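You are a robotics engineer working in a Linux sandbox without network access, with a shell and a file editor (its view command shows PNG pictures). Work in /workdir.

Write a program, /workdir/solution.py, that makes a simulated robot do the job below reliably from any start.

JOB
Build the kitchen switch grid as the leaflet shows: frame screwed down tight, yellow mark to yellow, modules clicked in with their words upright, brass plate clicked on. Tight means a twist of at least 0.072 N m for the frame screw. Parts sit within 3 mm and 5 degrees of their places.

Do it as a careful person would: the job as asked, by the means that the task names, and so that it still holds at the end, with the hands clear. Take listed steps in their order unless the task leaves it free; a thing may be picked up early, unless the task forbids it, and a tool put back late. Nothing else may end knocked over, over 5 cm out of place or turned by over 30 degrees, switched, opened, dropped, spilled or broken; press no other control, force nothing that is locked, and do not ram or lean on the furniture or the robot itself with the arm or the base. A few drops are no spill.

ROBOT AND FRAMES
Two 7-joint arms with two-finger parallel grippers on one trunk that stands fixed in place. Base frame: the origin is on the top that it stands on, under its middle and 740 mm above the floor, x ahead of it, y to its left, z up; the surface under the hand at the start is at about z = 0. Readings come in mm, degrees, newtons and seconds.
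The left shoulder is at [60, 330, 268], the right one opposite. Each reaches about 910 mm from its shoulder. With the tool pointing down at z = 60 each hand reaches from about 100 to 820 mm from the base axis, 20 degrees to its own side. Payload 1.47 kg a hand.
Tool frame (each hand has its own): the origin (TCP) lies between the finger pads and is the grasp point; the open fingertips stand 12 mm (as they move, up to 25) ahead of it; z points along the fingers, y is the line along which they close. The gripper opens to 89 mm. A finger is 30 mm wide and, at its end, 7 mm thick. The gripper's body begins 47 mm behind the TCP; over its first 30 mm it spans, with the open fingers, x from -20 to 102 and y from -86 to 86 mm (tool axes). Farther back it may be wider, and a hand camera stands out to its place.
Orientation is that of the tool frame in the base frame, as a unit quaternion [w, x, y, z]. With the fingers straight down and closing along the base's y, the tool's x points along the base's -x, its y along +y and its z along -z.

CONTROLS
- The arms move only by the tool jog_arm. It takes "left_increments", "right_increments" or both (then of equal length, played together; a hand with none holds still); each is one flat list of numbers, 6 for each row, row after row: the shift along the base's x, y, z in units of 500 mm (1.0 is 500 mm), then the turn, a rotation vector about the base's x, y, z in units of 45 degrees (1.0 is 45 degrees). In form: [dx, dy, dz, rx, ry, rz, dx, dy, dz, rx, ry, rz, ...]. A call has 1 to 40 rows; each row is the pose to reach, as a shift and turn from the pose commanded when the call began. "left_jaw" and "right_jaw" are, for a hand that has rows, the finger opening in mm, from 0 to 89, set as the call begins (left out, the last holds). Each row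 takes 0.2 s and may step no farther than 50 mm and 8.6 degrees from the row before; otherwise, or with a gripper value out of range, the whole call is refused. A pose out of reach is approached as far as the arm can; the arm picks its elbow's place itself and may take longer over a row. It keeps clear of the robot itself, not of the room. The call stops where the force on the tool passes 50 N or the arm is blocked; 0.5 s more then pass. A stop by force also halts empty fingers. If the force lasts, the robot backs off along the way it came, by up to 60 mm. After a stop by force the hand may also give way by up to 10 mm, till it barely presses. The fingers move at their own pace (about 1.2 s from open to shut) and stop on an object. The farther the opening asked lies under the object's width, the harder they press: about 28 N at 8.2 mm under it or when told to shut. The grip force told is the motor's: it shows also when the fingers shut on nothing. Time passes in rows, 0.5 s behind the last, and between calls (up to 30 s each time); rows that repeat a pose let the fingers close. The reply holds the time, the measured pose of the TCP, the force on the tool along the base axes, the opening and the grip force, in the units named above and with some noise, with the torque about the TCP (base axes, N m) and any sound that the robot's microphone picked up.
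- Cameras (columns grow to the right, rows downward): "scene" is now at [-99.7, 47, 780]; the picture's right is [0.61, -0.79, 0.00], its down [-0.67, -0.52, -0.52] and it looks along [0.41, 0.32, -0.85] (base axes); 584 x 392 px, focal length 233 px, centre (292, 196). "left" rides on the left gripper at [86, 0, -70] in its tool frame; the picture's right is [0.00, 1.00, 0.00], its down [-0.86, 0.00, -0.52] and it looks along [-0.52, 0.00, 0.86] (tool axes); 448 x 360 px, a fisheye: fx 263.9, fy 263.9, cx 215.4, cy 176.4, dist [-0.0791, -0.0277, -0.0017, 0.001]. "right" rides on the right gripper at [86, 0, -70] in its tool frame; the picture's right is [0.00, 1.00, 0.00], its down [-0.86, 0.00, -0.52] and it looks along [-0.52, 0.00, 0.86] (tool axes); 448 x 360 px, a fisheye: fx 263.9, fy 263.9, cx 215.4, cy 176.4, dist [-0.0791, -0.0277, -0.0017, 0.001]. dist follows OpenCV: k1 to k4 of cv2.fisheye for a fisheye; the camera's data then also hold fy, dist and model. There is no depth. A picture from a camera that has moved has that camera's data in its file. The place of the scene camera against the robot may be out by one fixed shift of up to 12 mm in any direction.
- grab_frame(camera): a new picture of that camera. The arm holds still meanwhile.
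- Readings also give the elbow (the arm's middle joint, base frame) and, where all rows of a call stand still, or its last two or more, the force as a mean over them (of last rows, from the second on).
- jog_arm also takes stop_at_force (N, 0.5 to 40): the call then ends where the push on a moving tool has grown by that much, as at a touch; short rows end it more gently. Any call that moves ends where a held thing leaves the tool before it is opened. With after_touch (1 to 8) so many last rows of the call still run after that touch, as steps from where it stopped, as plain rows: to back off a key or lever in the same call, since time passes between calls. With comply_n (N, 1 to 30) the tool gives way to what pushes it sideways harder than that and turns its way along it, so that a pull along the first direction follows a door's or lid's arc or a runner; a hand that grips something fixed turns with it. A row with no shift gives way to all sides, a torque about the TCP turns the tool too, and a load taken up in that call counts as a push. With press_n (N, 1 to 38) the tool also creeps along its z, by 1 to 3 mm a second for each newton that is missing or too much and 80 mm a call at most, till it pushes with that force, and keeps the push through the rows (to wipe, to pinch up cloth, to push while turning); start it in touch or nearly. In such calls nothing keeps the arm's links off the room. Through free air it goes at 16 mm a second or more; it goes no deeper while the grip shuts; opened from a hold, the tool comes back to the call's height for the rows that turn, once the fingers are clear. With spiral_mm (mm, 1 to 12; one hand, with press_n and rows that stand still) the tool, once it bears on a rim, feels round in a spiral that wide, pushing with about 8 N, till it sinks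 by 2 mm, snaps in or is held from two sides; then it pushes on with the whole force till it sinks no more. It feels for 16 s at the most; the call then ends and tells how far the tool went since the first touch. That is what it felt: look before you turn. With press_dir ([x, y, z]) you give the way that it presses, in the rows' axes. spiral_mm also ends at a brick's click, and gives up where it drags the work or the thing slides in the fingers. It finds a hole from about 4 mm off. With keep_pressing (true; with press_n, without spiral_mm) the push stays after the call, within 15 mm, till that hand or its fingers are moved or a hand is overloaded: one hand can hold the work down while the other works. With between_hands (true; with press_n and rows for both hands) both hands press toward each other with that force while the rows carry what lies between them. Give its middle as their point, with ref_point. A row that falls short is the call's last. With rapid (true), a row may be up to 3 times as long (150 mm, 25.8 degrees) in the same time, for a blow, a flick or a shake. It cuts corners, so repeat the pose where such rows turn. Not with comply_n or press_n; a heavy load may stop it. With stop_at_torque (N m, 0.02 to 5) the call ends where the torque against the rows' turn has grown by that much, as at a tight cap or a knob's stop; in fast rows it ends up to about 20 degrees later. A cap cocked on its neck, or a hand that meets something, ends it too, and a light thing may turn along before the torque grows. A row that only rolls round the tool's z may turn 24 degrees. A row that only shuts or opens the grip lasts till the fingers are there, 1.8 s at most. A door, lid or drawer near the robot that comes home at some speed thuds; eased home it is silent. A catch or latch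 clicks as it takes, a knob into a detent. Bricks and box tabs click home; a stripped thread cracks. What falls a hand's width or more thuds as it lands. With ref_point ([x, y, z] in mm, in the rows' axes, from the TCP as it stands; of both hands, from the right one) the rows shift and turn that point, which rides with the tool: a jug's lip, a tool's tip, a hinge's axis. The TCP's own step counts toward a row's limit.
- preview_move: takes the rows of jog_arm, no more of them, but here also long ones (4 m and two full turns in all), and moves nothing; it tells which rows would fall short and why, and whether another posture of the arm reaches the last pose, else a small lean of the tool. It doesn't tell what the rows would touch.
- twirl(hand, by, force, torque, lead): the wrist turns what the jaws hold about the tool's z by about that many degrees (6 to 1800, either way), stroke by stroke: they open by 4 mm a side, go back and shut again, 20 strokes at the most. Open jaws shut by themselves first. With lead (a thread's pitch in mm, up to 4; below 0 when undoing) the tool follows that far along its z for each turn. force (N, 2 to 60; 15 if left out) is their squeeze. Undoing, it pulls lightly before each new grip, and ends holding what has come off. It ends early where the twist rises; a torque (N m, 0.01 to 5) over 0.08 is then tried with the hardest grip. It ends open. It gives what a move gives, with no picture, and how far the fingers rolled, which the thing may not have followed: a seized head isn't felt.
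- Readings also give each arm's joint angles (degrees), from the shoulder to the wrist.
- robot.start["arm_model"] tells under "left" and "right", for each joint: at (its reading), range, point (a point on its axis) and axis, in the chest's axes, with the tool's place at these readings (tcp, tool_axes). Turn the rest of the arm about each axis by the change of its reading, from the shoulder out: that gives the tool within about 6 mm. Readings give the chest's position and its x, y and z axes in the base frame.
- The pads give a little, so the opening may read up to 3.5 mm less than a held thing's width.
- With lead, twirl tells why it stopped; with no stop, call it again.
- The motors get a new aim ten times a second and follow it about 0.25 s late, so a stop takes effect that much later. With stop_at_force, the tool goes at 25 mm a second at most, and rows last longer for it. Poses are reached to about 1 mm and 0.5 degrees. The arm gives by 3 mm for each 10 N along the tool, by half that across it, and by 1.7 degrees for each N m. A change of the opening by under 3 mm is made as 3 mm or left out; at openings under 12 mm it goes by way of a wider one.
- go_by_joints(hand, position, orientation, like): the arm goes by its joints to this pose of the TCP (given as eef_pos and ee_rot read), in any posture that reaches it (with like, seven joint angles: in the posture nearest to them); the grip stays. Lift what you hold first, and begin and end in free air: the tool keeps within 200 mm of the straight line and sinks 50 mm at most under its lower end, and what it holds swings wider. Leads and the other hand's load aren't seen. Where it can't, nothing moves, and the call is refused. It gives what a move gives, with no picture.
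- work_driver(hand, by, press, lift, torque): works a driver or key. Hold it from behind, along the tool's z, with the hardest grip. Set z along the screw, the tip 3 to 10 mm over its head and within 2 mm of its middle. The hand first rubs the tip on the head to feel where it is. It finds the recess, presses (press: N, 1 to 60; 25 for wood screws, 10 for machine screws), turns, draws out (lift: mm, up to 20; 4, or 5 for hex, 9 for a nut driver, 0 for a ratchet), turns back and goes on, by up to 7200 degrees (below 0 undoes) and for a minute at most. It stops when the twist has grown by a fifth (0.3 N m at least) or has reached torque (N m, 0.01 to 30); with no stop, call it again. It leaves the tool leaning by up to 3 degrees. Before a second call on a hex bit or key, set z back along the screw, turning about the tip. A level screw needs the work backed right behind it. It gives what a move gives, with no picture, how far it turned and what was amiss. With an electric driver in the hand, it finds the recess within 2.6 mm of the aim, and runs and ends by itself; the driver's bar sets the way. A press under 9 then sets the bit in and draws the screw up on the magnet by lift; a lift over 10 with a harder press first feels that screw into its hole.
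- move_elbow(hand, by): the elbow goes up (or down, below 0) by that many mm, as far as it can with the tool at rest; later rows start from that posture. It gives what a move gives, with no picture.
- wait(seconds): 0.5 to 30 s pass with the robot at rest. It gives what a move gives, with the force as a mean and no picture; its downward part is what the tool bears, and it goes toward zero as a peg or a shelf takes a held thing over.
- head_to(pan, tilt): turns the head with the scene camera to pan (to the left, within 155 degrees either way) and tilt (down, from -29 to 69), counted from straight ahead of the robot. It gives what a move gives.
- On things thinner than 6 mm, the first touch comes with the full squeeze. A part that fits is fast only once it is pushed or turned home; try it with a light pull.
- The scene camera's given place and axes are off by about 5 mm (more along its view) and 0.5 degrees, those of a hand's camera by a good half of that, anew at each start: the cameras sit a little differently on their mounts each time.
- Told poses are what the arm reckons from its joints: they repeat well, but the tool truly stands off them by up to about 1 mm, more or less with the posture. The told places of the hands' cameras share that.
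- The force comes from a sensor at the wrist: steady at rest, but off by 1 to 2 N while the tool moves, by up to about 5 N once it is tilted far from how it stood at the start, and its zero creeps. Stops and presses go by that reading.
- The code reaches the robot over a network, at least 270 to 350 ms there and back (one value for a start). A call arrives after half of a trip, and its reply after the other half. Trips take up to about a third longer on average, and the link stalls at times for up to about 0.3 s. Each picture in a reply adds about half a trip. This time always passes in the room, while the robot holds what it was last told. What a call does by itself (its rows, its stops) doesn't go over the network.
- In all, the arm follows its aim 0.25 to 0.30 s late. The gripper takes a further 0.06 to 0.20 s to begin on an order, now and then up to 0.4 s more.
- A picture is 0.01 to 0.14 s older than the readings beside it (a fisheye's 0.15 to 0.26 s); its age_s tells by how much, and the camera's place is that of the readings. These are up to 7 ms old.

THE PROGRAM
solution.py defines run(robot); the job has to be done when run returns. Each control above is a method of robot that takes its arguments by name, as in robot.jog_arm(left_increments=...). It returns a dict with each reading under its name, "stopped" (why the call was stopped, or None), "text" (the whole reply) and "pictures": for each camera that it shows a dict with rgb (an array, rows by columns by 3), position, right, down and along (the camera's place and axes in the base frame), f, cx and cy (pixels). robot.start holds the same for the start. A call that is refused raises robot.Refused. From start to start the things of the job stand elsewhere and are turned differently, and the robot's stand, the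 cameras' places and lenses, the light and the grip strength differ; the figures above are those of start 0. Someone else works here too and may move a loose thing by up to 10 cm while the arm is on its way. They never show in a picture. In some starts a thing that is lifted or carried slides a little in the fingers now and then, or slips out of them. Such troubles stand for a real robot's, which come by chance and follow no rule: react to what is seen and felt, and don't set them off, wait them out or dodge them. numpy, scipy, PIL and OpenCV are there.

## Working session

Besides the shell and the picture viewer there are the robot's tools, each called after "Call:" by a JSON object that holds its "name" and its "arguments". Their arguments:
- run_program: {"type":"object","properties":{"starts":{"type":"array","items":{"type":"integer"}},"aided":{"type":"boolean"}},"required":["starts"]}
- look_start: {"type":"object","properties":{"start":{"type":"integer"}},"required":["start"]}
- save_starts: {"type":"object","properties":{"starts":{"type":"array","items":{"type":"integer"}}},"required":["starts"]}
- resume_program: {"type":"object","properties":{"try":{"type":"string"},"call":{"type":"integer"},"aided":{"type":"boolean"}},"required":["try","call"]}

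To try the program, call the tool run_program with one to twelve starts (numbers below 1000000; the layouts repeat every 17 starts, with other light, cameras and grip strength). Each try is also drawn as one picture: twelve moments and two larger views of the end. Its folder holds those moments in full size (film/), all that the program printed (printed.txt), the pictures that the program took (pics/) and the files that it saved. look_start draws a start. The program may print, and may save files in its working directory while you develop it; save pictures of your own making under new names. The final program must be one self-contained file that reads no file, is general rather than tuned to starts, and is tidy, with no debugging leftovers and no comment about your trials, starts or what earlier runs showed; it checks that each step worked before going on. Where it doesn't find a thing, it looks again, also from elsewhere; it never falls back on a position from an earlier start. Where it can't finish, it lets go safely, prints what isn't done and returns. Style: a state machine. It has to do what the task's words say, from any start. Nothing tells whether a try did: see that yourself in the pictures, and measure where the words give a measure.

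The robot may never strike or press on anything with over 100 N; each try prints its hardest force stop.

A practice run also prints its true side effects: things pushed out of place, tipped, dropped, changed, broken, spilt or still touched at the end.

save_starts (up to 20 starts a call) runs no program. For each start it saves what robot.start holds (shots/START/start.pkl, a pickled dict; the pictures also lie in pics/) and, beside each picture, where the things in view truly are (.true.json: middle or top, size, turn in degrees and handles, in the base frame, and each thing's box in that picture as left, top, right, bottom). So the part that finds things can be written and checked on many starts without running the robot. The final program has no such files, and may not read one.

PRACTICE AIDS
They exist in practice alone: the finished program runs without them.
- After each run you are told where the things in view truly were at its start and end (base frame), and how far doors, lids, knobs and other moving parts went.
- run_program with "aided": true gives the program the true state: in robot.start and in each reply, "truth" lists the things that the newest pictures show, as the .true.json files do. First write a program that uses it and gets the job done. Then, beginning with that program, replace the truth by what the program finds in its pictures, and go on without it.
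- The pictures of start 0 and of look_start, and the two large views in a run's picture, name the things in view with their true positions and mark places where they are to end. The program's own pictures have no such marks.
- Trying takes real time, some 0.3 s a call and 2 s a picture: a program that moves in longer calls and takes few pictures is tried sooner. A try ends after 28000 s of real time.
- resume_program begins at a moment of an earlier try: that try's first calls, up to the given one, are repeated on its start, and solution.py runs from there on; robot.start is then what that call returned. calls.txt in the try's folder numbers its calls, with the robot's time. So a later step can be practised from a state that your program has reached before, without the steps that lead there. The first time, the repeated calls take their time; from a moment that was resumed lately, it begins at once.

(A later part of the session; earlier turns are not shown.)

```bash
cd /workdir && cat src/s00_head.py src/s10_arm.py src/s20_rig.py
```

```text
"""Builds the kitchen switch grid: frame, two screws, six modules, brass plate.

Screws, modules and the driver lie on their sides, so one hand picks each up and hands it
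to the other, which takes it end-on and fits it from above.  Lengths are in mm, angles in
degrees.  The box frame has x along a row of modules and y toward the yellow mark.
"""
import copy
import itertools
import re
from dataclasses import dataclass, replace
from enum import Enum, auto

import cv2
import numpy as np
from scipy.spatial.transform import Rotation

HANDS = ('left', 'right')
OTHER = {'left': 'right', 'right': 'left'}
X, Y, Z = np.eye(3)


class Trouble(Exception):
    """A step did not work out; the state machine decides what to do about it."""


class Refusal(Trouble):
    """A move cannot be made, though another one might."""


class Askew(Trouble):
    """A thing lies so badly in the fingers that it has to be taken anew."""


# ---------------------------------------------------------------- poses (4 x 4 matrices)

def unit(v):
    v = np.asarray(v, float)
    return v / (np.linalg.norm(v, axis=-1, keepdims=True) + 1e-12)


def pose(position=(0, 0, 0), axes=None):
    T = np.eye(4)
    T[:3, 3] = position
    if axes is not None:
        T[:3, :3] = axes
    return T


def shift(x=0.0, y=0.0, z=0.0):
    return pose((x, y, z))


def turn(axis, degrees):
    return pose(axes=cv2.Rodrigues(unit(axis) * np.radians(degrees))[0])


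def flat(x, y, yaw, z=0.0):
    return shift(x, y, z) @ turn(Z, yaw)


def inverse(T):
    return pose(-T[:3, :3].T @ T[:3, 3], T[:3, :3].T)


def apply(T, points):
    return np.asarray(points, float) @ T[:3, :3].T + T[:3, 3]


def heading(v):
    return float(np.degrees(np.arctan2(v[1], v[0])))


def wrap(degrees, period=360.0):
    return (degrees + period / 2) % period - period / 2


def turn_between(A, B):
    """Rotation vector in degrees, about the base axes, that takes pose A to pose B."""
    return np.degrees(Rotation.from_matrix(B[:3, :3] @ A[:3, :3].T).as_rotvec())


def apart(A, B):
    return np.linalg.norm(A[:3, 3] - B[:3, 3]), np.linalg.norm(turn_between(A, B))


def down(position, yaw, tilt=0.0):
    """Tool pointing down with its camera looking along yaw; tilt leans the fingers that way."""
    return flat(*position[:2], yaw, position[2]) @ turn(Y, 180 - tilt)


def span(low, high, step):
    return np.arange(low, high + step / 2, step)


# ---------------------------------------------------------------- the robot's own shape

def chain(link, a, b, radius, count):
    return [(link, *p, radius) for p in np.linspace(a, b, count)]


# Balls (link, x, y, z, radius) that fill the right arm standing straight up; the left mirrors it.
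ARM_BALLS = np.array(
    chain(0, (0, 0, 20), (0, 0, 140), 50, 4) + chain(1, (0, 0, 185), (0, 0, 268), 50, 3)
    + chain(2, (0, 72, 268), (0, 80, 385), 48, 4) + chain(2, (0, 40, 385), (0, 0, 385), 46, 2)
    + chain(2, (0, 0, 425), (0, 0, 465), 46, 2) + chain(3, (5, 0, 505), (52, 0, 561), 46, 3)
    + chain(4, (52, -68, 561), (-25, -72, 695), 46, 4) + chain(4, (-25, -35, 695), (-25, 0, 700), 43, 2)
    + chain(5, (-25, 0, 745), (-25, 0, 785), 42, 2) + chain(5, (-25, -35, 825), (-25, -62, 903), 36, 3)
    + chain(6, (-25, -5, 903), (-60, 10, 903), 42, 2) + chain(6, (-101, 0, 890), (-101, 0, 980), 42, 4))
CAMERA = pose((86.3, 0, -69.9), np.transpose([(0, 1, 0), (-0.8557, 0, -0.5175), (-0.5175, 0, 0.8557)]))


def camera_pose(picture):
    axes = np.transpose([picture[axis] for axis in ('right', 'down', 'along')])
    return pose(picture['position'], Rotation.from_matrix(axes).as_matrix())


def finger_reach(opening):
    """How far the fingertips stand ahead of the TCP."""
    return float(np.interp(opening, (0, 20, 34, 45, 60, 75, 89), (23.6, 24.4, 24, 22.8, 20.2, 16.5, 11.4)))


def hand_balls(opening):
    """Balls (x, y, z, radius) in the tool frame that fill the gripper and its camera."""
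    tip, half = finger_reach(opening), opening / 2
    balls = [(0, y, z, r) for y, z, r in ((0, -135, 42), (-18, -112, 38), (18, -112, 38), (0, -75, 26),
                                          (-32, -78, 26), (32, -78, 26))]
    balls += [(86, 0, -70, 21), (70, 0, -100, 14), (50, 0, -125, 14)]
    for side in (-1, 1):
        balls += [(x, side * (half + 3.5), tip - 3.5, 3.5) for x in (-11.5, -6, 0, 6, 11.5)]
        balls += [(x, side * (half + 5.5), tip - z, 5.5) for x in (-9.5, 0, 9.5) for z in (14, 25, 36)]
        balls += [(x, side * (half + out), tip - z, 12) for x in (-6, 6)
                  for out, z in ((14, 50), (28, 60), (26 - half / 4, 80))]
    return np.array(balls, float)


POST_BALLS = np.array([(0, 0, 20, 52), (0, 0, 60, 40), (45, 0, 95, 28), (10, 0, 100, 32)]
                      + [(*p, 24) for p in np.linspace((0, 0, 130), (-150, 0, 760), 20)], float)


class Arm:
    """Kinematics of one arm, for many postures at once."""

    def __init__(self, model, chest):
        self.limits = np.array(model['range'], float)
        self.points = np.array(model['point']) + chest
        self.axes = unit(model['axis'])
        self.tool = pose(np.array(model['tcp']) + chest,
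                         Rotation.from_matrix(np.transpose(model['tool_axes'])).as_matrix())
        upright = self.links(-np.array([model['at']], float))[0]
        self.points = np.array([apply(T, p) for T, p in zip(upright, self.points)])
        self.axes = np.array([T[:3, :3] @ a for T, a in zip(upright, self.axes)])
        self.tool = upright[7] @ self.tool
        self.foot = self.points[0] * (1, 1, 0)
        self.sense = np.sign(self.axes.sum(1))

    def links(self, q):
        """Motion of the foot and the seven links away from the upright posture."""
        a = np.radians(q)[..., None, None]
        K = np.cross(np.eye(3), self.axes[:, None, :])
        R = np.eye(3) + np.sin(a) * K + (1 - np.cos(a)) * (K @ K)
        T = np.tile(np.eye(4), (len(q), 8, 1, 1))
        T[:, 1:, :3, :3] = R
        T[:, 1:, :3, 3] = self.points - np.einsum('njab,jb->nja', R, self.points)
        for j in range(2, 8):
            T[:, j] = T[:, j - 1] @ T[:, j]
        return T

    def tcp(self, q):
        return self.links(np.array([q], float))[0, 7] @ self.tool

    def solve(self, goals, start=None, swing=0.0):
        """Joint angles for the tool poses, and which of them are reached within the limits."""
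        goals = np.asarray(goals)
        if start is None:
            out = goals[:, :3, 3] - 200 * goals[:, :3, 2] - self.foot
            q = np.tile([0, -15, swing, 130, 0, 65, 0.0], (len(goals), 1))
            q[:, 0] = np.degrees(np.arctan2(out[:, 1], out[:, 0])) * self.sense[0] - 0.8 * swing
            now = self.links(q)[:, 7] @ self.tool
            x = np.einsum('nab,na->nb', now[:, :3, :3], goals[:, :3, 0])
            q[:, 6] = np.degrees(np.arctan2(x[:, 1], x[:, 0])) * self.sense[6]
        else:
            q = np.array(np.broadcast_to(start, (len(goals), 7)), float)
        for _ in range(22):
            T = self.links(q)
            now = T[:, 7] @ self.tool
            axes = np.einsum('njab,jb->nja', T[:, :7, :3, :3], self.axes)
            points = np.einsum('njab,jb->nja', T[:, :7, :3, :3], self.points) + T[:, :7, :3, 3]
            twist = Rotation.from_matrix(goals[:, :3, :3] @ now[:, :3, :3].transpose(0, 2, 1)).as_rotvec()
            error = np.c_[goals[:, :3, 3] - now[:, :3, 3], 200 * twist]
            J = np.concatenate([np.cross(axes, now[:, None, :3, 3] - points), 200 * axes], 2)
            J[:, 2] = 0
            step = J @ np.linalg.solve(J.transpose(0, 2, 1) @ J + 60 * np.eye(6), error[..., None])
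            step = np.degrees(step[..., 0])
            q += step / np.maximum(1, np.abs(step).max(1, keepdims=True) / 25)
            q[:, 1::2] = np.clip(q[:, 1::2], self.limits[1::2, 0] + (3, 28, 3), self.limits[1::2, 1] - 3)
        if start is None:
            q[:, ::2] = wrap(q[:, ::2])
        return q, (np.linalg.norm(error, axis=1) < 0.7) & (np.abs(q[:, ::2]) < 168).all(1)

    def balls(self, q, opening, load=None):
        """Centres, radii and link numbers of the balls of arm, gripper (7) and load (8)."""
        T = self.links(np.atleast_2d(q))
        hand = hand_balls(opening)
        link = np.r_[ARM_BALLS[:, 0], [7] * len(hand)]
        if load is not None:
            hand, link = np.r_[hand, load], np.r_[link, [8] * len(load)]
        centres = np.r_[ARM_BALLS[:, 1:4] * (1, self.sense[0], 1) + self.foot, apply(self.tool, hand[:, :3])]
        T = T[:, np.minimum(link, 7).astype(int)]
        centres = np.einsum('nkab,kb->nka', T[..., :3, :3], centres) + T[..., :3, 3]
        return centres, np.r_[ARM_BALLS[:, 4], hand[:, 3]], link


# ---------------------------------------------------------------- moving the arms

SELF_GAP = 10.0    # between parts of the robot
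ROOM_GAP = 22.0    # between a travelling arm and the things on the table

# Postures for the arm that is not needed; the last ones turn its shoulder housing away.
PARKS = np.array([(a, -25, 0, 130, 0, 75, 0) for a in (-30, -10, -50, 10, 30)]
                 + [(s, 0, a - s, 108, 0, 72, 0) for s in (-110, -155, 125) for a in (-25, 0, -45)
                    if abs(a - s) < 165], float)


class Room:
    """The things to keep clear of, as boxes: name -> list of (pose of the middle, half size)."""

    def __init__(self):
        self.boxes = {}

    def put(self, name, T, boxes):
        self.boxes[name] = [(T @ pose(np.add(low, high) / 2), np.subtract(high, low) / 2) for low, high in boxes]

    def drop(self, name):
        self.boxes.pop(name, None)

    def distance(self, points, skip=()):
        nearest = np.full(points.shape[:-1], 999.0)
        for name, boxes in self.boxes.items():
            for T, half in () if name in skip else boxes:
                out = np.abs((points - T[:3, 3]) @ T[:3, :3]) - half
                d = np.linalg.norm(np.maximum(out, 0), axis=-1) + np.minimum(out.max(-1), 0)
                nearest = np.minimum(nearest, d)
        return nearest

    def height(self, points, names):
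        """The top of the highest of these level things over or under each point; 0 on the bare table."""
        height = np.zeros(points.shape[:-1])
        for T, half in (box for name in names for box in self.boxes.get(name, ())):
            covered = (np.abs((points - T[:3, 3]) @ T[:3, :3])[..., :2] < half[:2]).all(-1)
            height = np.maximum(height, covered * (T[2, 3] + half[2]))
        return height


def ball_gap(centres, radii, others, other_radii):
    """Least gap between the balls of each posture and some fixed balls."""
    d2 = (centres ** 2).sum(-1)[..., None] + (others ** 2).sum(-1)[..., None, :] \
        - 2 * centres @ np.swapaxes(others, -1, -2)
    return (np.sqrt(np.maximum(d2, 0)) - radii[:, None] - other_radii).min((-1, -2))


def clicks(reply):
    return bool(re.search('snap|click', reply['text']))


class Rig:
    """The robot's controls, with poses as matrices and paths that keep clear of the room."""

    def __init__(self, robot):
        self.robot, self.now, self.room = robot, robot.start, Room()
        chest = np.array(self.now['chest position'])
        self.arms = {h: Arm(self.now['arm_model'][h], chest) for h in HANDS}
        self.aim = {h: self.tool(h) for h in HANDS}
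        self.load = dict.fromkeys(HANDS)
        # A hand camera's told pose is off by a shift in the base frame and by a small pose on its mount.
        self.camera_shift = {h: (camera_pose(self.now['pictures'][h]) @ inverse(CAMERA) - self.tool(h))[:3, 3]
                             for h in HANDS}
        self.mounts = {camera: np.eye(4) for camera in (*HANDS, 'scene')}

    def call(self, control, **arguments):
        try:
            reply = getattr(self.robot, control)(**arguments)
        except self.robot.Refused as refusal:
            raise Refusal(f'{control} was refused: {refusal}') from None
        if 'left_eef_pos' in reply:
            self.now = reply
        return reply

    def tool(self, hand):
        w, x, y, z = self.now[hand + '_ee_rot']
        return pose(self.now[hand + '_eef_pos'], Rotation.from_quat([x, y, z, w]).as_matrix())

    def joints(self, hand):
        return np.array(self.now[hand + '_joint angles'], float)

    def width(self, hand):
        return self.now[hand + '_grip_width']

    def balls(self, hand, q=None, opening=None):
        return self.arms[hand].balls(self.joints(hand) if q is None else q,
                                     self.width(hand) if opening is None else opening, self.load[hand])

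    # -- clearances

    def room_gap(self, hand, q, opening=None, skip=()):
        centres, radii, link = self.balls(hand, q, opening)
        centres, radii = centres[:, link > 2], radii[link > 2]
        tips = np.outer(radii < 6, Z)    # they may go down to what a thing lies on
        return (np.minimum(self.room.distance(centres + 2.5 * tips, skip), (centres + 6 * tips)[..., 2]) - radii).min(1)

    def body_gap(self, hand, q, opening=None):
        """Gap to the post, to the other arm's foot and to the arm's own lower links."""
        centres, radii, link = self.balls(hand, q, opening)
        fixed = np.r_[POST_BALLS, ARM_BALLS[ARM_BALLS[:, 0] < 2, 1:] + np.r_[self.arms[OTHER[hand]].foot, 0]]
        return np.minimum(ball_gap(centres[:, link > 2], radii[link > 2], fixed[:, :3], fixed[:, 3]),
                          ball_gap(centres[:, link > 5], radii[link > 5], centres[:, link < 3], radii[link < 3]))

    def arm_gap(self, hand, q, other_q=None, opening=None):
        centres, radii, link = self.balls(hand, q, opening)
        others, other_radii, _ = self.balls(OTHER[hand], other_q)
        return ball_gap(centres[:, link > 1], radii[link > 1], others[0], other_radii)

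    def postures(self, hand, goals, opening=None, skip=(), gap=4.0, loaded=True):
        """For each run of tool poses (goals[i][j]): joint angles, and their worth (below 0: unfit)."""
        goals = np.asarray(goals)
        arm, load = self.arms[hand], self.load[hand]
        self.load[hand] = load if loaded else None
        best, worth = np.zeros((*goals.shape[:2], 7)), np.full(len(goals), -999.0)
        for swing in (0, 30, -30):
            todo = np.flatnonzero(worth < 8)
            if not len(todo):
                break
            q, run, value = None, [], np.full(len(todo), 25.0)
            for j in range(goals.shape[1]):
                q, reached = arm.solve(goals[todo, j], q, swing)
                value = np.min([value, np.where(reached, 164 - np.abs(q[:, 6]), -99), 2 * (arm.limits[3, 1] - 5 - q[:, 3]),
                                (self.body_gap(hand, q, opening) - SELF_GAP) / 2.5,
                                4 * (self.room_gap(hand, q, opening, skip) - gap)], 0)
                run.append(q)
            better = value > worth[todo] + (3 if swing else 0) * (worth[todo] > 0)
            best[todo[better]], worth[todo[better]] = np.stack(run, 1)[better], value[better]
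        self.load[hand] = load
        return best, worth

    # -- long moves, by the joints

    def leg_is_clear(self, hand, a, b, room_gap):
        q = np.linspace(a, b, 3 + int(np.abs(b - a).max() / 5))
        tcp = (self.arms[hand].links(q)[:, 7] @ self.arms[hand].tool)[:, :3, 3]
        if (np.linalg.norm(tcp - np.linspace(tcp[0], tcp[-1], len(q)), axis=1).max() > 160
                or tcp[:, 2].min() < min(tcp[0, 2], tcp[-1, 2]) - 25):
            return False
        from_ends = np.linalg.norm(tcp[:, None] - tcp[[0, -1]], axis=2)
        for gap, wanted in ((self.room_gap, room_gap), (self.body_gap, SELF_GAP + 6), (self.arm_gap, SELF_GAP + 12)):
            g = gap(hand, q)
            if (g < np.minimum(wanted, (g[[0, -1]] - 1.5 + 0.04 * from_ends).min(1))).any():
                return False
        return True

    def route(self, hand, goal):
        """The cheapest chain of clear joint moves to a posture, or None."""
        arm, here = self.arms[hand], self.joints(hand)
        if self.leg_is_clear(hand, here, goal, ROOM_GAP):
            return [goal]
        nodes = [here, goal]
        for q in (here, goal):
            T = arm.tcp(q)
            moves = [shift(z=70), shift(z=160), pose(-70 * T[:3, 2])]
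            moves += [pose(70 * np.array([np.cos(a), np.sin(a), 0.7])) for a in np.radians(range(0, 360, 60))]
            lifted, reached = arm.solve([m @ T for m in moves], q)
            nodes += list(lifted[reached]) + [q + change * joint for joint in np.eye(7)[[0, 1, 3]] for change in (-25, 25)]
        nodes += [np.where(np.arange(7) < first, a, b) for first in (1, 2, 4) for a, b in ((here, goal), (goal, here))]
        for azimuth in range(-40, 101, 28):
            for lean, bend in ((-25, 125), (5, 95)):
                nodes.append(np.array([azimuth, lean, 0, bend, 0, 180 - lean - bend, (here[6] + goal[6]) / 2]))
        nodes = np.array(nodes)
        free = np.min([self.room_gap(hand, nodes), self.body_gap(hand, nodes), self.arm_gap(hand, nodes)], 0)
        within = (np.abs(nodes - arm.limits.mean(1)) < np.ptp(arm.limits, axis=1) / 2 - 4).all(1)
        nodes = nodes[(free > SELF_GAP + 8) & within | (np.arange(len(nodes)) < 2)]
        cost = np.abs(nodes[:, None] - nodes) @ [1, 1, 0.5, 1, 0.3, 0.3, 0.2] + 40
        frontier, done = [(cost[0, j] + cost[j, 1], cost[0, j], [0, j]) for j in range(2, len(nodes))], {0}
        while frontier:
            frontier.sort(key=lambda entry: -entry[0])
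            _, spent, path = frontier.pop()
            i = path[-1]
            if i in done or not self.leg_is_clear(hand, nodes[path[-2]], nodes[i], ROOM_GAP):
                continue
            if i == 1:
                return list(nodes[path[1:]])
            done.add(i)
            frontier += [(spent + cost[i, j] + cost[j, 1] * (j != 1), spent + cost[i, j], path + [j])
                         for j in range(len(nodes)) if j not in done]
        return None

    def follow(self, hand, route, splits=3):
        """Go through some postures; a leg that the robot refuses in one piece is made in halves."""
        for q in route:
            T, here = self.arms[hand].tcp(q), self.joints(hand)
            x, y, z, w = Rotation.from_matrix(T[:3, :3]).as_quat().tolist()
            try:
                stopped = self.call('go_by_joints', hand=hand, position=T[:3, 3].tolist(), orientation=[w, x, y, z],
                                    like=q.tolist())['stopped']
            except Refusal:
                if not splits or np.abs(q - here).max() < 20:
                    raise
                self.follow(hand, [(here + q) / 2, q], splits - 1)
                continue
            self.aim[hand] = self.tool(hand)
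            if stopped:
                raise Trouble(f'the {hand} arm was stopped on its way: {stopped}')

    def park(self, hand, busy, opening=None):
        """Move this arm to where it leaves most room for the postures 'busy' of the other; tells whether it could."""
        parks = PARKS.copy()
        parks[:, 6] = np.clip(self.joints(hand)[6], -130, 130)
        parks = parks[self.room_gap(hand, parks) > ROOM_GAP]
        gaps = np.array([self.arm_gap(OTHER[hand], busy, q, opening).min() for q in parks])
        enough = min(70, gaps.max(initial=0) - 4)
        for i in np.argsort(-np.minimum(gaps, enough), kind='stable')[:8]:
            route = [] if np.abs(parks[i] - self.joints(hand)).max() < 12 else self.route(hand, parks[i])
            if route is not None:
                self.follow(hand, route)
                return True
        return False

    def make_room(self, hand, busy, opening):
        """Get the other arm out of this one's way; if it is hemmed in, this one lets it out first."""
        if not self.park(OTHER[hand], busy, opening) and self.park(hand, self.joints(OTHER[hand])):
            self.park(OTHER[hand], busy, opening)

    def travel(self, hand, run, opening=None, together=False):
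        """Go to the first of some postures; unless they work together, the other arm makes room for all."""
        run = np.atleast_2d(run)
        if not together and self.arm_gap(hand, run, opening=opening).min() < 45:
            self.make_room(hand, run, opening)
            if self.arm_gap(hand, run, opening=opening).min() < SELF_GAP:
                raise Refusal(f'the other arm cannot make room for the {hand} one')
        route = self.route(hand, run[0])
        if not route and not together:
            self.make_room(hand, np.r_[run, np.linspace(self.joints(hand), run[0], 8)], opening)
            route = self.route(hand, run[0])
        if not route and not together and self.park(hand, self.joints(OTHER[hand])):
            route = self.route(hand, run[0])
        if not route:
            raise Refusal(f'no clear way for the {hand} arm')
        self.follow(hand, route)

    def reach(self, hand, runs, opening=None, skip=(), gap=4.0, together=False):
        """Travel to the start of the first of several runs of tool poses that the arm can do."""
        q, worth = self.postures(hand, runs, opening, skip, gap)
        if together:
            worth = np.minimum(worth, (self.arm_gap(hand, q[:, 0], opening=opening) - 3 * SELF_GAP) / 4)
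        trouble = Refusal(f'out of reach of the {hand} arm')
        for i in np.argsort(-np.minimum(worth, 8), kind='stable')[:4]:
            if worth[i] > 0:
                try:
                    self.travel(hand, q[i], opening, together)
                    return i
                except Refusal as refusal:
                    trouble = refusal
        raise trouble

    # -- short moves, in a straight line

    def rows(self, hand, goal, step, hold=0):
        start = self.aim[hand]
        way, rotation = goal[:3, 3] - start[:3, 3], turn_between(start, goal)
        count = int(np.clip(np.ceil(max(np.linalg.norm(way) / step, np.linalg.norm(rotation) / 7)), 1, 40 - hold))
        rows = np.outer(np.minimum(np.arange(1, count + hold + 1) / count, 1), np.r_[way / 500, rotation / 45])
        return {hand + '_increments': rows.ravel().tolist()}

    def allows(self, hand, goal):
        """Whether the robot would make this straight move in full."""
        return 'fall short' not in self.call('preview_move', **self.rows(hand, goal, 25))['text']

    def jog(self, hand, goal=None, step=30.0, hold=0, jaw=None, **options):
        goal = self.aim[hand] if goal is None else goal
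        if jaw is not None:
            options[hand + '_jaw'] = float(jaw)
        reply = self.call('jog_arm', **self.rows(hand, goal, step, hold), **options)
        missed = reply['stopped'] or 'press_n' in options or apart(goal, self.tool(hand))[0] > 1.5
        self.aim[hand] = self.tool(hand) if missed else goal
        return reply

    def move(self, hand, goal, step=30.0):
        """A straight move through free air that has to arrive."""
        for _ in range(3):
            reply = self.jog(hand, goal, step, 1)
            off, angle = apart(goal, self.tool(hand))
            if reply['stopped']:
                raise Trouble(f'the {hand} hand was stopped: {reply["stopped"]}')
            if off < 1.5 and angle < 1.2:
                return
            self.aim[hand] = self.tool(hand)
        if off > 4 or angle > 3:
            raise Refusal(f'the {hand} hand falls short by {off:.0f} mm and {angle:.0f} degrees')

    def touch(self, hand, goal, force=3.0, step=2.0):
        """Feel along a straight line; tells whether the hand met something."""
        return bool(self.jog(hand, goal, step, stop_at_force=force)['stopped'])

    def jaws(self, hand, opening):
        self.jog(hand, hold=2, jaw=opening)
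        return self.width(hand)

    def press(self, hand, force, rows, give=2.0):
        """Push along the fingers without side load; tells whether something clicked."""
        return clicks(self.jog(hand, hold=rows, press_n=force, comply_n=give))

    def rub(self, hand, radius, force):
        """Go once round a level circle while pressing."""
        angles = np.radians(span(0, 360, 30))
        rows = np.zeros((len(angles) + 2, 6))
        rows[:-2, :2] = radius / 500 * np.c_[np.cos(angles), np.sin(angles)]
        self.call('jog_arm', **{hand + '_increments': rows.ravel().tolist()}, press_n=force)
        self.aim[hand] = self.tool(hand)

    def ease(self, hand):
        """Take the load off a hand that presses, without moving what it holds."""
        for _ in range(3):
            if np.linalg.norm(self.now[hand + '_force']) < 5:
                return
            self.press(hand, 1, 3, give=1)

    def over(self, hand, goal):
        """How far the tool stands above a pose."""
        return self.tool(hand)[2, 3] - goal[2, 3]
```

```bash
cd /workdir && cat src/s30_sight.py src/s40_things.py
```

```text
# ---------------------------------------------------------------- pictures and edge models

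EDGE = 0.035       # step in log brightness per pixel that counts as half an edge


def sample(image, uv):
    spots = np.asarray(uv, np.float32).reshape(-1, 1, 2)
    values = [cv2.remap(image, spots[i:i + 30000], None, cv2.INTER_LINEAR, borderMode=cv2.BORDER_REPLICATE)
              for i in range(0, len(spots), 30000)]
    return np.concatenate(values or [np.zeros((0, image.shape[2]))]).reshape(*uv.shape[:-1], image.shape[2])


def blur(image, sigma):
    return cv2.GaussianBlur(image, (0, 0), sigma)


def edge_field(tone, step=EDGE):
    """Per pixel: how surely an edge runs there, times the cosine and sine of twice its direction."""
    gx, gy = cv2.Sobel(tone, -1, 1, 0, scale=1 / 8), cv2.Sobel(tone, -1, 0, 1, scale=1 / 8)
    xx, yy, xy = (gx * gx).mean(2), (gy * gy).mean(2), (gx * gy).mean(2)
    return np.dstack([yy - xx, -2 * xy]) / (xx + yy + step ** 2)[..., None]


def doubled(directions):
    u, v = np.moveaxis(unit(directions), -1, 0)
    return np.stack([u * u - v * v, 2 * u * v], -1)


def through_box(points, eye, low, high):
    """Where the lines from the points (0) to the eye (1) enter and leave a box."""
    way = eye - points + 1e-9
    a, b = (low - points) / way, (high - points) / way
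    return np.maximum(np.minimum(a, b).max(-1), 0), np.minimum(np.maximum(a, b).min(-1), 1)


class View:
    """One picture with its lens, its camera's pose and the parts of the robot that hide things in it."""

    def __init__(self, rig, camera, picture):
        self.camera, self.mounts, self.told = camera, rig.mounts, camera_pose(picture)
        self.tools = {hand: rig.tool(hand) for hand in HANDS}
        self.focal = np.array([picture['f'], picture.get('fy', picture['f'])])
        self.centre, self.dist = np.array([picture['cx'], picture['cy']]), picture.get('dist')
        rgb = picture['rgb'].astype(np.float32)
        self.image = blur(rgb, 0.7) + 0.12 * np.median(rgb) + 1
        self.field = edge_field(np.log(self.image))
        self.window = np.ones((*rgb.shape[:2], 1), np.float32)
        if camera in HANDS:
            self.told = pose(-rig.camera_shift[camera]) @ self.told
            self.tools[camera] = self.told @ inverse(CAMERA)
            v, u = np.indices(rgb.shape[:2])
            self.window[(v > 312) | (np.hypot(u - 224, v - 180) > 226)] = 0
        self.window[[0, 1, -2, -1]] = self.window[:, [0, 1, -2, -1]] = 0
        balls, self.screens = [POST_BALLS], []
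        for hand in HANDS:
            centres, radii, link = rig.balls(hand)
            bulky = (link < 8) & (radii > 6) & (np.linalg.norm(centres[0] - self.eye, axis=1) > radii + 22)
            balls.append(np.c_[centres[0], radii][bulky])
            half, tip = rig.width(hand) / 2, finger_reach(rig.width(hand))
            for side in (0, 180):
                self.screens.append((inverse(self.tools[hand] @ turn(Z, side)),
                                     (-16, half - 0.3 if half > 3 else 0, tip - 55), (16, half + 11, tip + 0.7)))
        self.balls = np.concatenate(balls)

    def hide(self, T, boxes):
        """The same view with what lies behind these boxes left out."""
        view = copy.copy(self)
        view.screens = self.screens + [(inverse(T), low, high) for low, high in boxes]
        return view

    @property
    def pose(self):
        return self.told @ self.mounts[self.camera]

    @property
    def eye(self):
        return self.pose[:3, 3]

    def project(self, points):
        p = apply(inverse(self.pose), points)
        if self.dist is None:
            return p[..., :2] / np.maximum(p[..., 2:], 1) * self.focal + self.centre
        off = np.hypot(p[..., :1], p[..., 1:2]) + 1e-9
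        angle = np.minimum(np.arctan2(off, p[..., 2:]), 1.25)
        bent = angle * np.polyval([*self.dist[::-1], 1], angle * angle)
        return p[..., :2] * bent / off * self.focal + self.centre

    def sees(self, points, room=None):
        """Which of the points are in the picture with nothing of the robot or the room before them."""
        seen = sample(self.window, self.project(points))[:, 0] > 0.99
        points, eye = points[seen], self.eye
        rays, centres = unit(points - eye), self.balls[:, :3] - eye
        depth = rays @ centres.T
        free = ~((depth > 0) & ((centres ** 2).sum(1) - depth ** 2 < self.balls[:, 3] ** 2)
                 & (depth - self.balls[:, 3] < np.linalg.norm(points - eye, axis=1)[:, None])).any(1)
        boxes = [(inverse(T), -half, half) for parts in room.boxes.values() for T, half in parts] if room else []
        for T, low, high in self.screens + boxes:
            enter, leave = through_box(apply(T, points), apply(T, eye), low, high)
            free &= enter >= leave
        seen[seen] = free
        return seen

    def edge_points(self, points, tangents, reach):
        """The picture's edge nearest to each projected point: place, normal and strength."""
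        uv = self.project(points)
        along = unit(self.project(points + 0.5 * tangents) - uv)
        normal = along[:, ::-1] * (-1, 1)
        offsets = span(-reach - 1, reach + 1, 0.25)
        profile = sample(self.image, uv[:, None, None] + offsets[:, None, None] * normal[:, None, None]
                         + np.array([[-1], [0], [1]]) * along[:, None, None]).mean(2)
        slope = np.sqrt(((profile[:, 4:] - profile[:, :-4]) ** 2).mean(2)) / profile.mean((1, 2))[:, None]
        before, at, after = slope[:, :-2], slope[:, 1:-1], slope[:, 2:]
        merit = np.where((at >= before) & (at >= after), np.sqrt(at), 0) * np.exp(-(offsets[3:-3] / reach) ** 2)
        best = np.arange(len(uv)), merit.argmax(1)
        fine = (before - after)[best] / np.minimum((before - 2 * at + after)[best], -1e-6) / 8
        found = uv + normal * (offsets[3:-3][best[1]] + np.clip(fine, -0.2, 0.2))[:, None]
        return found, normal, at[best] * (merit[best] > 0)


def slab(x, y, z0, z1):
    return (-x, -y, z0), (x, y, z1)


def outline(x0, x1, y0, y1, z):
    corners = [(x0, y0, z), (x1, y0, z), (x1, y1, z), (x0, y1, z)]
    return list(zip(corners, corners[1:] + corners[:1]))


def box_lines(boxes):
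    lines = []
    for (x0, y0, z0), (x1, y1, z1) in boxes:
        bottom, top = outline(x0, x1, y0, y1, z0), outline(x0, x1, y0, y1, z1)
        lines += bottom + top + [(a[0], b[0]) for a, b in zip(bottom, top)]
    return lines


class Shape:
    """A thing's edges in its own frame: lines, level rings (x, y, z, radius) and rods (z0, z1, radius)."""

    def __init__(self, step, lines=(), rings=(), rods=(), solids=()):
        self.step, self.rods, self.solids = step, rods, solids
        pieces = [self.stroke(a, b) for a, b in lines]
        for x, y, z, radius in rings:
            a = np.linspace(0, 2 * np.pi, max(8, int(6.3 * radius / step)), endpoint=False)
            c, s = np.cos(a), np.sin(a)
            pieces.append(np.c_[x + radius * c, y + radius * s, z + 0 * a, -s, c, 0 * a])
        self.marks = np.concatenate(pieces)

    def stroke(self, a, b):
        way = np.subtract(b, a, dtype=float)
        count = round(np.linalg.norm(way) / self.step)
        return np.c_[a + np.outer((np.arange(count) + 0.5) / max(count, 1), way), np.tile(unit(way), (count, 1))]

    def edges(self, view, T):
        """Points and tangents, in the thing's frame, of the edges that the view shows at this pose."""
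        eye = apply(inverse(T), view.eye)
        side = unit(np.cross(Z, eye))
        marks = np.concatenate([self.marks] + [self.stroke(s * r * side + z0 * Z, s * r * side + z1 * Z)
                                               for z0, z1, r in self.rods for s in (-1, 1)])
        points, way = marks[:, :3], eye - marks[:, :3]
        seen = np.linalg.norm(np.cross(unit(way), marks[:, 3:]), axis=1) > 0.35
        for low, high in self.solids:
            enter, leave = through_box(points, eye, np.add(low, 0.2), np.subtract(high, 0.2))
            seen &= enter >= leave
        for z0, z1, radius in self.rods:
            enter, leave = through_box(points, eye, (-999, -999, z0 + 0.2), (999, 999, z1 - 0.2))
            nearest = np.clip(-(points * way)[:, :2].sum(1) / ((way[:, :2] ** 2).sum(1) + 1e-9), enter, leave)
            seen &= (enter >= leave) | (np.hypot(*(points + nearest[:, None] * way)[:, :2].T) > 0.9 * radius)
        seen[seen] = view.sees(apply(T, points[seen]))
        return points[seen], marks[seen, 3:]


def likeness(shape, views, T, offsets=((0, 0, 0),), fields=None):
    """How well the pictures show the shape's edges (1: all of them) at the pose plus each offset."""
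    total, count = np.zeros(len(offsets)), 0.15 * len(shape.marks)
    for view, field in zip(views, fields or [view.field for view in views]):
        points, tangents = shape.edges(view, T)
        points, tangents = apply(T, points), tangents @ T[:3, :3].T
        wanted = doubled(view.project(points + tangents) - view.project(points))
        total += (sample(field, view.project(points + np.asarray(offsets)[:, None])) * wanted).sum((1, 2))
        count += len(points)
    return total / count


def nudge(twist):
    return pose(twist[:3], cv2.Rodrigues(np.radians(twist[3:]))[0])


def adjust(sights, place, count, reaches):
    """Find the unknowns x, each likely within 1, for which the poses place(x) put edges on edges.

    A sight is a view and a function that gives the edges which it shows at a pose.
    """
    def misses(x):
        return np.concatenate([((view.project(apply(T, points)) - found) * normal).sum(1)
                               for T, (view, points, found, normal, _) in zip(place(x), seen)])

    x = np.zeros(count)
    for reach in reaches:
        seen = []
        for T, (view, edges) in zip(place(x), sights):
            points, tangents = edges(view, T)
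            seen.append((view, points, *view.edge_points(apply(T, points), tangents @ T[:3, :3].T, reach)))
        strength = np.concatenate([entry[-1] for entry in seen])
        miss, start = misses(x), x
        slopes = np.transpose([misses(x + 0.01 * dx) - miss for dx in np.eye(count)]) / 0.01
        for scale in np.geomspace(reach, max(0.4, reach / 5), 6):
            weight = strength / (strength + EDGE) / (1 + ((miss + slopes @ (x - start)) / scale) ** 2)
            weighted = slopes.T * weight
            x = np.linalg.solve(weighted @ slopes + np.eye(count), weighted @ (slopes @ start - miss))
    return place(x)


def fit(shape, views, T, freedom, reaches=(3, 2, 1.5)):
    """Refine a pose; the rows of freedom are its likely errors, as shifts and turns in the thing's frame."""
    return adjust([(view, shape.edges) for view in views], lambda x: [T @ nudge(x @ freedom)] * len(views),
                  len(freedom), reaches)[0]


def freedoms(*sizes, axes=np.eye(3)):
    """Likely errors along and about three axes (columns, in the thing's frame); zero sizes are left out."""
    return (np.kron(np.eye(2), axes.T) * np.array(sizes)[:, None])[np.nonzero(sizes)]


def search(shape, views, poses, radius, step, freedom, keep=4, plane=(X, Y), wider=()):
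    """Try each pose at all offsets in a plane, refine the best (first with wider reaches); gives (likeness, pose)."""
    offsets = np.array(list(itertools.product(span(-radius, radius, step), repeat=2))) @ np.array(plane)
    pixels = [step * view.focal[0] / np.linalg.norm(poses[0][:3, 3] - view.eye) for view in views]
    fields = [blur(view.field, 0.2 + size / 2) for view, size in zip(views, pixels)]
    scores = np.array([likeness(shape, views, T, offsets, fields) for T in poses])
    results = []
    for i in np.argsort(-scores.max(1))[:keep]:
        start = pose(offsets[scores[i].argmax()]) @ poses[i]
        T = fit(shape, views, start, freedom, (*wider, 1.5 + max(pixels), 2, 1.5))
        results.append((likeness(shape, views, T)[0], T))
    return max(results, key=lambda result: result[0])


class TableMap:
    """The pictures laid onto a level plane and merged: log colour, less that of the bare table.

    Over the things named as floors, the plane is raised by their height.
    """

    def __init__(self, views, room, floors, T, half_x, half_y, cell):
        self.cell, self.axes = cell, T[:3, :3]
        xs, ys = span(-half_x, half_x, cell), span(-half_y, half_y, cell)
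        self.points = apply(T, np.dstack([*np.meshgrid(xs, ys), np.zeros((len(ys), len(xs)))]))
        # How far what stands 1 mm over the plane seems to be shifted on it.
        self.slant = np.mean([(T[:3, 3] - view.eye) / (view.eye[2] - T[2, 3]) for view in views] or [-Z], 0) + Z
        self.floor = room.height(self.points, floors)
        self.points[..., 2] += self.floor
        size, coarse = (len(xs), len(ys)), (len(xs) // 4, len(ys) // 4)
        probes = cv2.resize(self.points, coarse)
        total, self.weight = np.zeros(self.points.shape, np.float32), np.zeros(size[::-1], np.float32)
        for view in views:
            seen = view.sees(probes.reshape(-1, 3), room).reshape(coarse[::-1])
            if seen.sum() < 50:
                continue
            tone = np.log(sample(view.image, view.project(self.points)))
            small = cv2.resize(tone, coarse, interpolation=cv2.INTER_AREA)
            steep = (view.eye - probes)[..., 2] / np.linalg.norm(view.eye - probes, axis=2)
            table = np.median(small[seen & (steep >= np.median(steep[seen]))], 0)
            for tolerance in (0.25, 0.15, 0.1):
                off = small - table
                bare = seen * np.exp(-(off ** 2).mean(2) / tolerance ** 2 - off.var(2) / 0.04 ** 2)
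                bare = bare.astype(np.float32)[..., None]
                table = (blur(bare * small, 12 / cell) + 1e-3 * table) / (blur(bare, 12 / cell)[..., None] + 1e-3)
            weight = (cv2.resize(np.float32(seen), size) > 0.99) \
                * cv2.resize(steep ** 4 * (300 / (view.eye[2] - T[2, 3])) ** 2, size)
            total += weight[..., None] * (tone - cv2.resize(table, size))
            self.weight += weight
        self.colour = total / (self.weight[..., None] + 1e-4)

    def peaks(self, merit, count, apart_by):
        """The best places of a merit map, as (merit, index)."""
        merit, found = merit.copy(), []
        for _ in range(count):
            i = np.unravel_index(merit.argmax(), merit.shape)
            found.append((float(merit[i]), i))
            merit[np.linalg.norm(self.points - self.points[i], axis=2) < apart_by] = -1
        return found


# ---------------------------------------------------------------- the things of the job

@dataclass(eq=False)
class Grip:
    tool: np.ndarray    # the tool's pose in the thing's frame
    width: float
    opening: float
    use: str            # 'fit' the thing from this grip, 'pass' it to the other hand, or only 'shift' it
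    cost: float = 0.0


@dataclass(eq=False)
class Rest:
    """A way of lying on the table."""
    pose: np.ndarray    # at yaw 0
    period: int         # of its yaw
    grips: list


@dataclass(eq=False)
class Kind:
    """A sort of thing; its z axis points up when it is fitted or used."""
    shape: Shape
    bulk: list          # boxes that hold it
    holds: list         # grips to fit it from
    rests: list         # the usual one first
    spot: float         # radius of its patch of colour
    middle: float       # z of that patch
    level: float        # height at which the patch shows best on a map
    sure: float         # likeness that proves it in a close picture
    girths: tuple = ()  # ranges of widths at which the fingers hold it well enough to shift it


@dataclass(eq=False)
class Thing:
    name: str
    kind: Kind
    colour: tuple
    seat: tuple = None              # its place on the frame
    boss: tuple = None              # how the tint of a module's rocker, lens or carrier differs from its face
    pose: np.ndarray = None         # where it lies or sits, if that is known
    rest: Rest = None
    last: np.ndarray = None         # the point where it was seen or held last
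    home: np.ndarray = None         # where it was first picked up
    hand: str = None
    grip: Grip = None
    in_hand: np.ndarray = None      # its pose in the tool's frame
    misses: int = 0                 # troubles since it was last gripped
    failed: tuple = ()              # the (hand, grip, place) of picks that have not worked
    done: bool = False


def lying(tilt, height, roll=0):
    """Pose of a thing on its side, its z axis along x and rising by tilt."""
    return shift(z=height) @ turn(Y, 90 - tilt) @ turn(Z, roll)


def both_ways(tips, width, opening, use, cost=0.0):
    """The two grips, half a turn apart, that have the fingertips at this pose."""
    return [Grip(tips @ turn(Z, yaw) @ shift(z=-finger_reach(width)), width, opening, use, cost + yaw / 90)
            for yaw in (0, 180)]


def pinches(rest, use, width, openings, floor, leans, behind=None, across=None, yaw=0, cost=0):
    """Grips from above whose fingers end 'floor' over the table and lean along yaw.

    They stay behind an edge (x, height), or close across a point (x, height).
    """
    grips = []
    for lean, (rank, opening) in itertools.product(leans, enumerate(openings)):
        c, s = np.cos(np.radians(lean)), np.sin(np.radians(lean))
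        z = floor + 12 * abs(s)
        if behind:
            x, out = behind[0], -15 * c if lean >= 0 else ((behind[1] - z) * s - 15) / c
        else:
            x, out = across[0], ((across[1] - z) * s + np.clip(30 * s, -9, 9)) / c
        tips = inverse(rest) @ flat(x, 0, yaw) @ down((out, 0, z), 0, lean)
        grips += both_ways(tips, width, opening, use, cost + abs(lean) / (5 if lean > 0 else 3) + 8 * rank)
    return grips


def end_on(z, width, opening, yaws):
    """Grips along the thing's z axis, from above, with the fingertips at z."""
    return [grip for yaw in yaws for grip in both_ways(down((0, 0, z), yaw), width, opening, 'fit')]


def through_windows(depth, width, opening):
    """Grips with a finger in each outer window of a row, upright or rolled for a longer reach."""
    return [grip for y in (-31, 31) for roll in (0, -10, 10)
            for grip in both_ways(down((0, y, -depth), 90) @ turn(X, roll), width, opening, 'fit', abs(roll))]


def windows(half_x, half_y, z, seats=tuple(itertools.product((-31, 0, 31), (-31, 31)))):
    return [line for x, y in seats for line in outline(x - half_x, x + half_x, y - half_y, y + half_y, z)]


def square_wall(inner, outer, z0, z1):
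    bands = (-outer, -inner), (inner, outer)
    return [((a, -outer, z0), (b, outer, z1)) for a, b in bands] + [((-outer, a, z0), (outer, b, z1)) for a, b in bands]


def mirrored(lines):
    return [(np.multiply(a, flip), np.multiply(b, flip)) for a, b in lines for flip in ((1, 1, 1), (1, -1, 1))]


LEANS = (0, 15, -15, 30, -30, 45, -45)
LEVEL = freedoms(5, 5, 0, 0, 0, 5)


def module_kind():
    """Origin under the flange, z out of the face, y to the top of its word."""
    bulk = [slab(10.5, 18, -22, 0), slab(13, 21, 0, 2.7), slab(11.25, 16, 2.7, 12.5)]
    holds = end_on(3.5, 32, 46, (0,))
    broad, narrow, face_down = lying(6.5, 13, 180), lying(7.8, 20.8, 90), shift(z=14.5) @ turn(X, 180)
    rests = [Rest(broad, 360, pinches(broad, 'pass', 36, (52, 44), 2, LEANS[:-1], behind=(-4, 26))
                  + pinches(broad, 'shift', 38, (54, 46), 3, LEANS, across=(-3, 13), yaw=90)
                  + pinches(broad, 'shift', 42, (56, 49), 6, LEANS, across=(3, 16))
                  + pinches(broad, 'shift', 42, (56,), 21.5, LEANS[:1], across=(0, 24), cost=30)),
             Rest(narrow, 360, pinches(narrow, 'pass', 21, (38, 30), 8, LEANS[:-1], behind=(-5.5, 42))
                  + pinches(narrow, 'shift', 38, (54,), 12, LEANS, across=(-3, 24), yaw=90)),
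             Rest(shift(z=22), 180, holds + pinches(shift(z=22), 'shift', 26, (42,), 12, LEANS, across=(0, 24), yaw=90)),
             Rest(face_down, 180, pinches(face_down, 'pass', 36, (52,), 18, LEANS[3:], across=(0, 28))
                  + pinches(face_down, 'shift', 21, (38,), 18, LEANS, across=(0, 28), yaw=90))]
    return Kind(Shape(4, box_lines(bulk), solids=bulk), bulk + [((-8, -5, 12), (8, 14, 16))], holds, rests,
                13, -4, 22, 0.3, ((19, 47),))


def screw_kind():
    """Origin under the head."""
    side = lying(7, 4.5)
    grips = pinches(side, 'pass', 4, (16, 12), 0.3, (0, -15), behind=(-6.5, 9)) \
        + pinches(side, 'shift', 4, (12,), 0.3, LEANS[:3], behind=(-14, 3), cost=5) \
        + pinches(side, 'shift', 4, (20,), 0.3, LEANS[:1], across=(12, 4.5), cost=5)
    for yaw, opening in ((0, 20), (30, 28), (-30, 28), (60, 36), (-60, 36), (90, 36)):
        middle = pinches(side, 'shift', 4, (opening,), 0.3, LEANS, across=(-8, 3), yaw=yaw, cost=abs(yaw) / 10)
        grips += middle + [replace(grip, tool=grip.tool @ shift(aside), cost=grip.cost + abs(aside) / 2)
                           for grip in middle[:2] for aside in (-13, -8, 8, 13)]
    shape = Shape(2, rings=[(0, 0, 0, 4.5), (0, 0, 4, 4.2), (0, 0, -20, 1.8)], rods=[(-20, 0, 2), (0, 4, 4.5)])
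    return Kind(shape, [slab(2, 2, -20, 0), slab(4.5, 4.5, 0, 4)], end_on(-2, 8.8, 22, (0,)),
                [Rest(side, 360, grips)], 5, -8, 3.3, 0.5, ((2, 11), (20, 26)))


def driver_kind():
    """Origin at the tip."""
    side = lying(4.3, 3.3)
    shape = Shape(5, rings=[(0, 0, 1, 1.6), (0, 0, 100, 11), (0, 0, 124, 13.3), (0, 0, 188, 16.8), (0, 0, 203, 11)],
                  rods=[(0, 100, 2.75), (100, 124, 13.5), (124, 145, 14.4), (145, 188, 16.6), (188, 200, 16)])
    grips = pinches(side, 'pass', 32, (55, 44), 3, LEANS[:-1], behind=(146, 30))
    return Kind(shape, [slab(3, 3, 0, 100), slab(14, 14, 100, 140), slab(17, 17, 140, 204)],
                end_on(154, 33.6, 55, (0,)), [Rest(side, 360, grips)], 17, 156, 22, 0.35, ((25, 36),))


def panel_kind(lines, rings, thickness, height, holds):
    """The frame or the plate; origin in the middle of the top face.  It lies on a rest or on the table."""
    return Kind(Shape(8, outline(-73, 73, -73, 73, 0) + lines, rings), [slab(73, 73, -thickness, 0)], holds,
                [Rest(shift(z=z), 180, holds) for z in (height, thickness)], 55, 0, 22, 0.4)


SCREW_HOLES = [(x, 0, 0, 2.5) for x in (-56, 56)]
MODULE, SCREW, DRIVER = module_kind(), screw_kind(), driver_kind()
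FRAME = panel_kind(windows(10.8, 18.3, 0), SCREW_HOLES, 12, 34, through_windows(8, 40, 50))
PLATE = panel_kind(windows(12, 16.5, 0), [], 9, 31, through_windows(7, 38, 48))
BLOCK = Kind(Shape(6, box_lines([slab(40, 22, -20, 0)]), solids=[slab(40, 22, -20, 0)]),
             [slab(40, 22, -20, 0)], [], [Rest(shift(z=20), 180, [])], 22, 0, 22, 0.4)

FRAME_HEIGHT = 62.0     # of its top face, seated on the box
BOX_MARK, FRAME_MARK = (0, 92, 18), (0, 61, 0)
BOX_BODY = [slab(69, 69, 18, 50)] + square_wall(66, 69, 50, 58.6)
BOX_BULK = [((-120, -100, 0), (120, 110, 18))] + BOX_BODY
BOLTS = [((x - 7, y - 7, 18), (x + 7, y + 7, 26)) for x in (-104, 104) for y in (-83, 93)]
BATTENS = square_wall(43, 57, 0, 22)
FLOORS = ('box', 'block', 'frame', 'frame rest', 'brass plate', 'brass plate rest')    # what a thing may fall on
BOX = Shape(8, outline(-69, 69, -69, 69, 58.6) + outline(-66, 66, -66, 66, 58.6)
            + outline(-119.6, 119.6, -99.6, 109.6, 18) + outline(-35, 35, 75, 103.3, 18.3)[1:]
            + outline(48, 62, -8, 8, 50)[::2] + outline(-48, -62, -8, 8, 50)[::2],
            [(x, 0, 50, 2) for x in (-56, 56)], solids=BOX_BODY)
LEAFLET_SLOPE = turn(X, 60)
LEAFLET = Shape(10, [apply(LEAFLET_SLOPE, line) for line in outline(-213, 213, 0, 305, 0)])
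OPEN_FINGERS = Shape(3, mirrored([((-14.4, 44.4, -20), (-14.4, 44.4, 5)), ((-10, 44.4, 9.8), (9, 44.4, 9.8)),
                                  ((15, 52, -4), (15, 52, 7)), ((15, 47, 9.8), (15, 50.5, 9.8))]))

# Colours against the bare table, in log units: brightness, red less green, green less blue; and their spread.
GREY, BRASS = ((-0.11, -0.09, -0.18), (0.3, 0.06, 0.08)), ((0.1, 0.07, 0.35), (0.6, 0.08, 0.16))
RED, ORANGE = ((-0.35, 0.75, -0.09), (0.45, 0.35, 0.16)), ((-0.1, 0.36, 0.57), (0.4, 0.12, 0.3))
BLACK, WHITE = ((-0.65, -0.06, -0.16), (0.35, 0.08, 0.1)), ((0.44, -0.07, -0.14), (0.3, 0.06, 0.08))
BEIGE, WOOD = ((0.33, -0.01, 0.02), (0.2, 0.05, 0.07)), ((-0.15, 0.18, 0.18), (0.2, 0.06, 0.07))
ROCKER, LENS, CARRIER = (6, 0, 0), (0, 4, -4), (-6, 0, 0)      # lighter, redder, darker


def leaflet_steps():
    """The things in the order in which the leaflet uses them."""
    return [Thing('frame', FRAME, GREY, (0, 0, 0)),
            Thing('left screw', SCREW, None, (-56, 0, 0)),
            Thing('right screw', SCREW, None, (56, 0, 0)),
            Thing('screwdriver', DRIVER, BLACK, (0, 0, 0)),
            Thing('oven switch', MODULE, RED, (-31, 31, 0), ROCKER),
            Thing('hob switch', MODULE, BLACK, (0, 31, 0), ROCKER),
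            Thing('fridge switch', MODULE, WHITE, (31, 31, 0), ROCKER),
            Thing('neon', MODULE, ORANGE, (-31, -31, 0), LENS),
            Thing('middle fuse', MODULE, BEIGE, (0, -31, 0), CARRIER),
            Thing('right fuse', MODULE, BEIGE, (31, -31, 0), CARRIER),
            Thing('brass plate', PLATE, BRASS, (0, 0, 9))]


def filling(boxes):
    """Balls (x, y, z, radius) that roughly fill some boxes."""
    balls = []
    for low, high in boxes:
        middle, half = np.add(low, high) / 2, np.subtract(high, low) / 2
        radius = max(half.min(), half.max() / 6)
        grid = [np.linspace(-h, h, 1 + int(np.ceil(h / radius))) for h in np.maximum(half - radius, 0)]
        balls += [(*(middle + p), radius) for p in itertools.product(*grid)]
    return np.array(balls)
```

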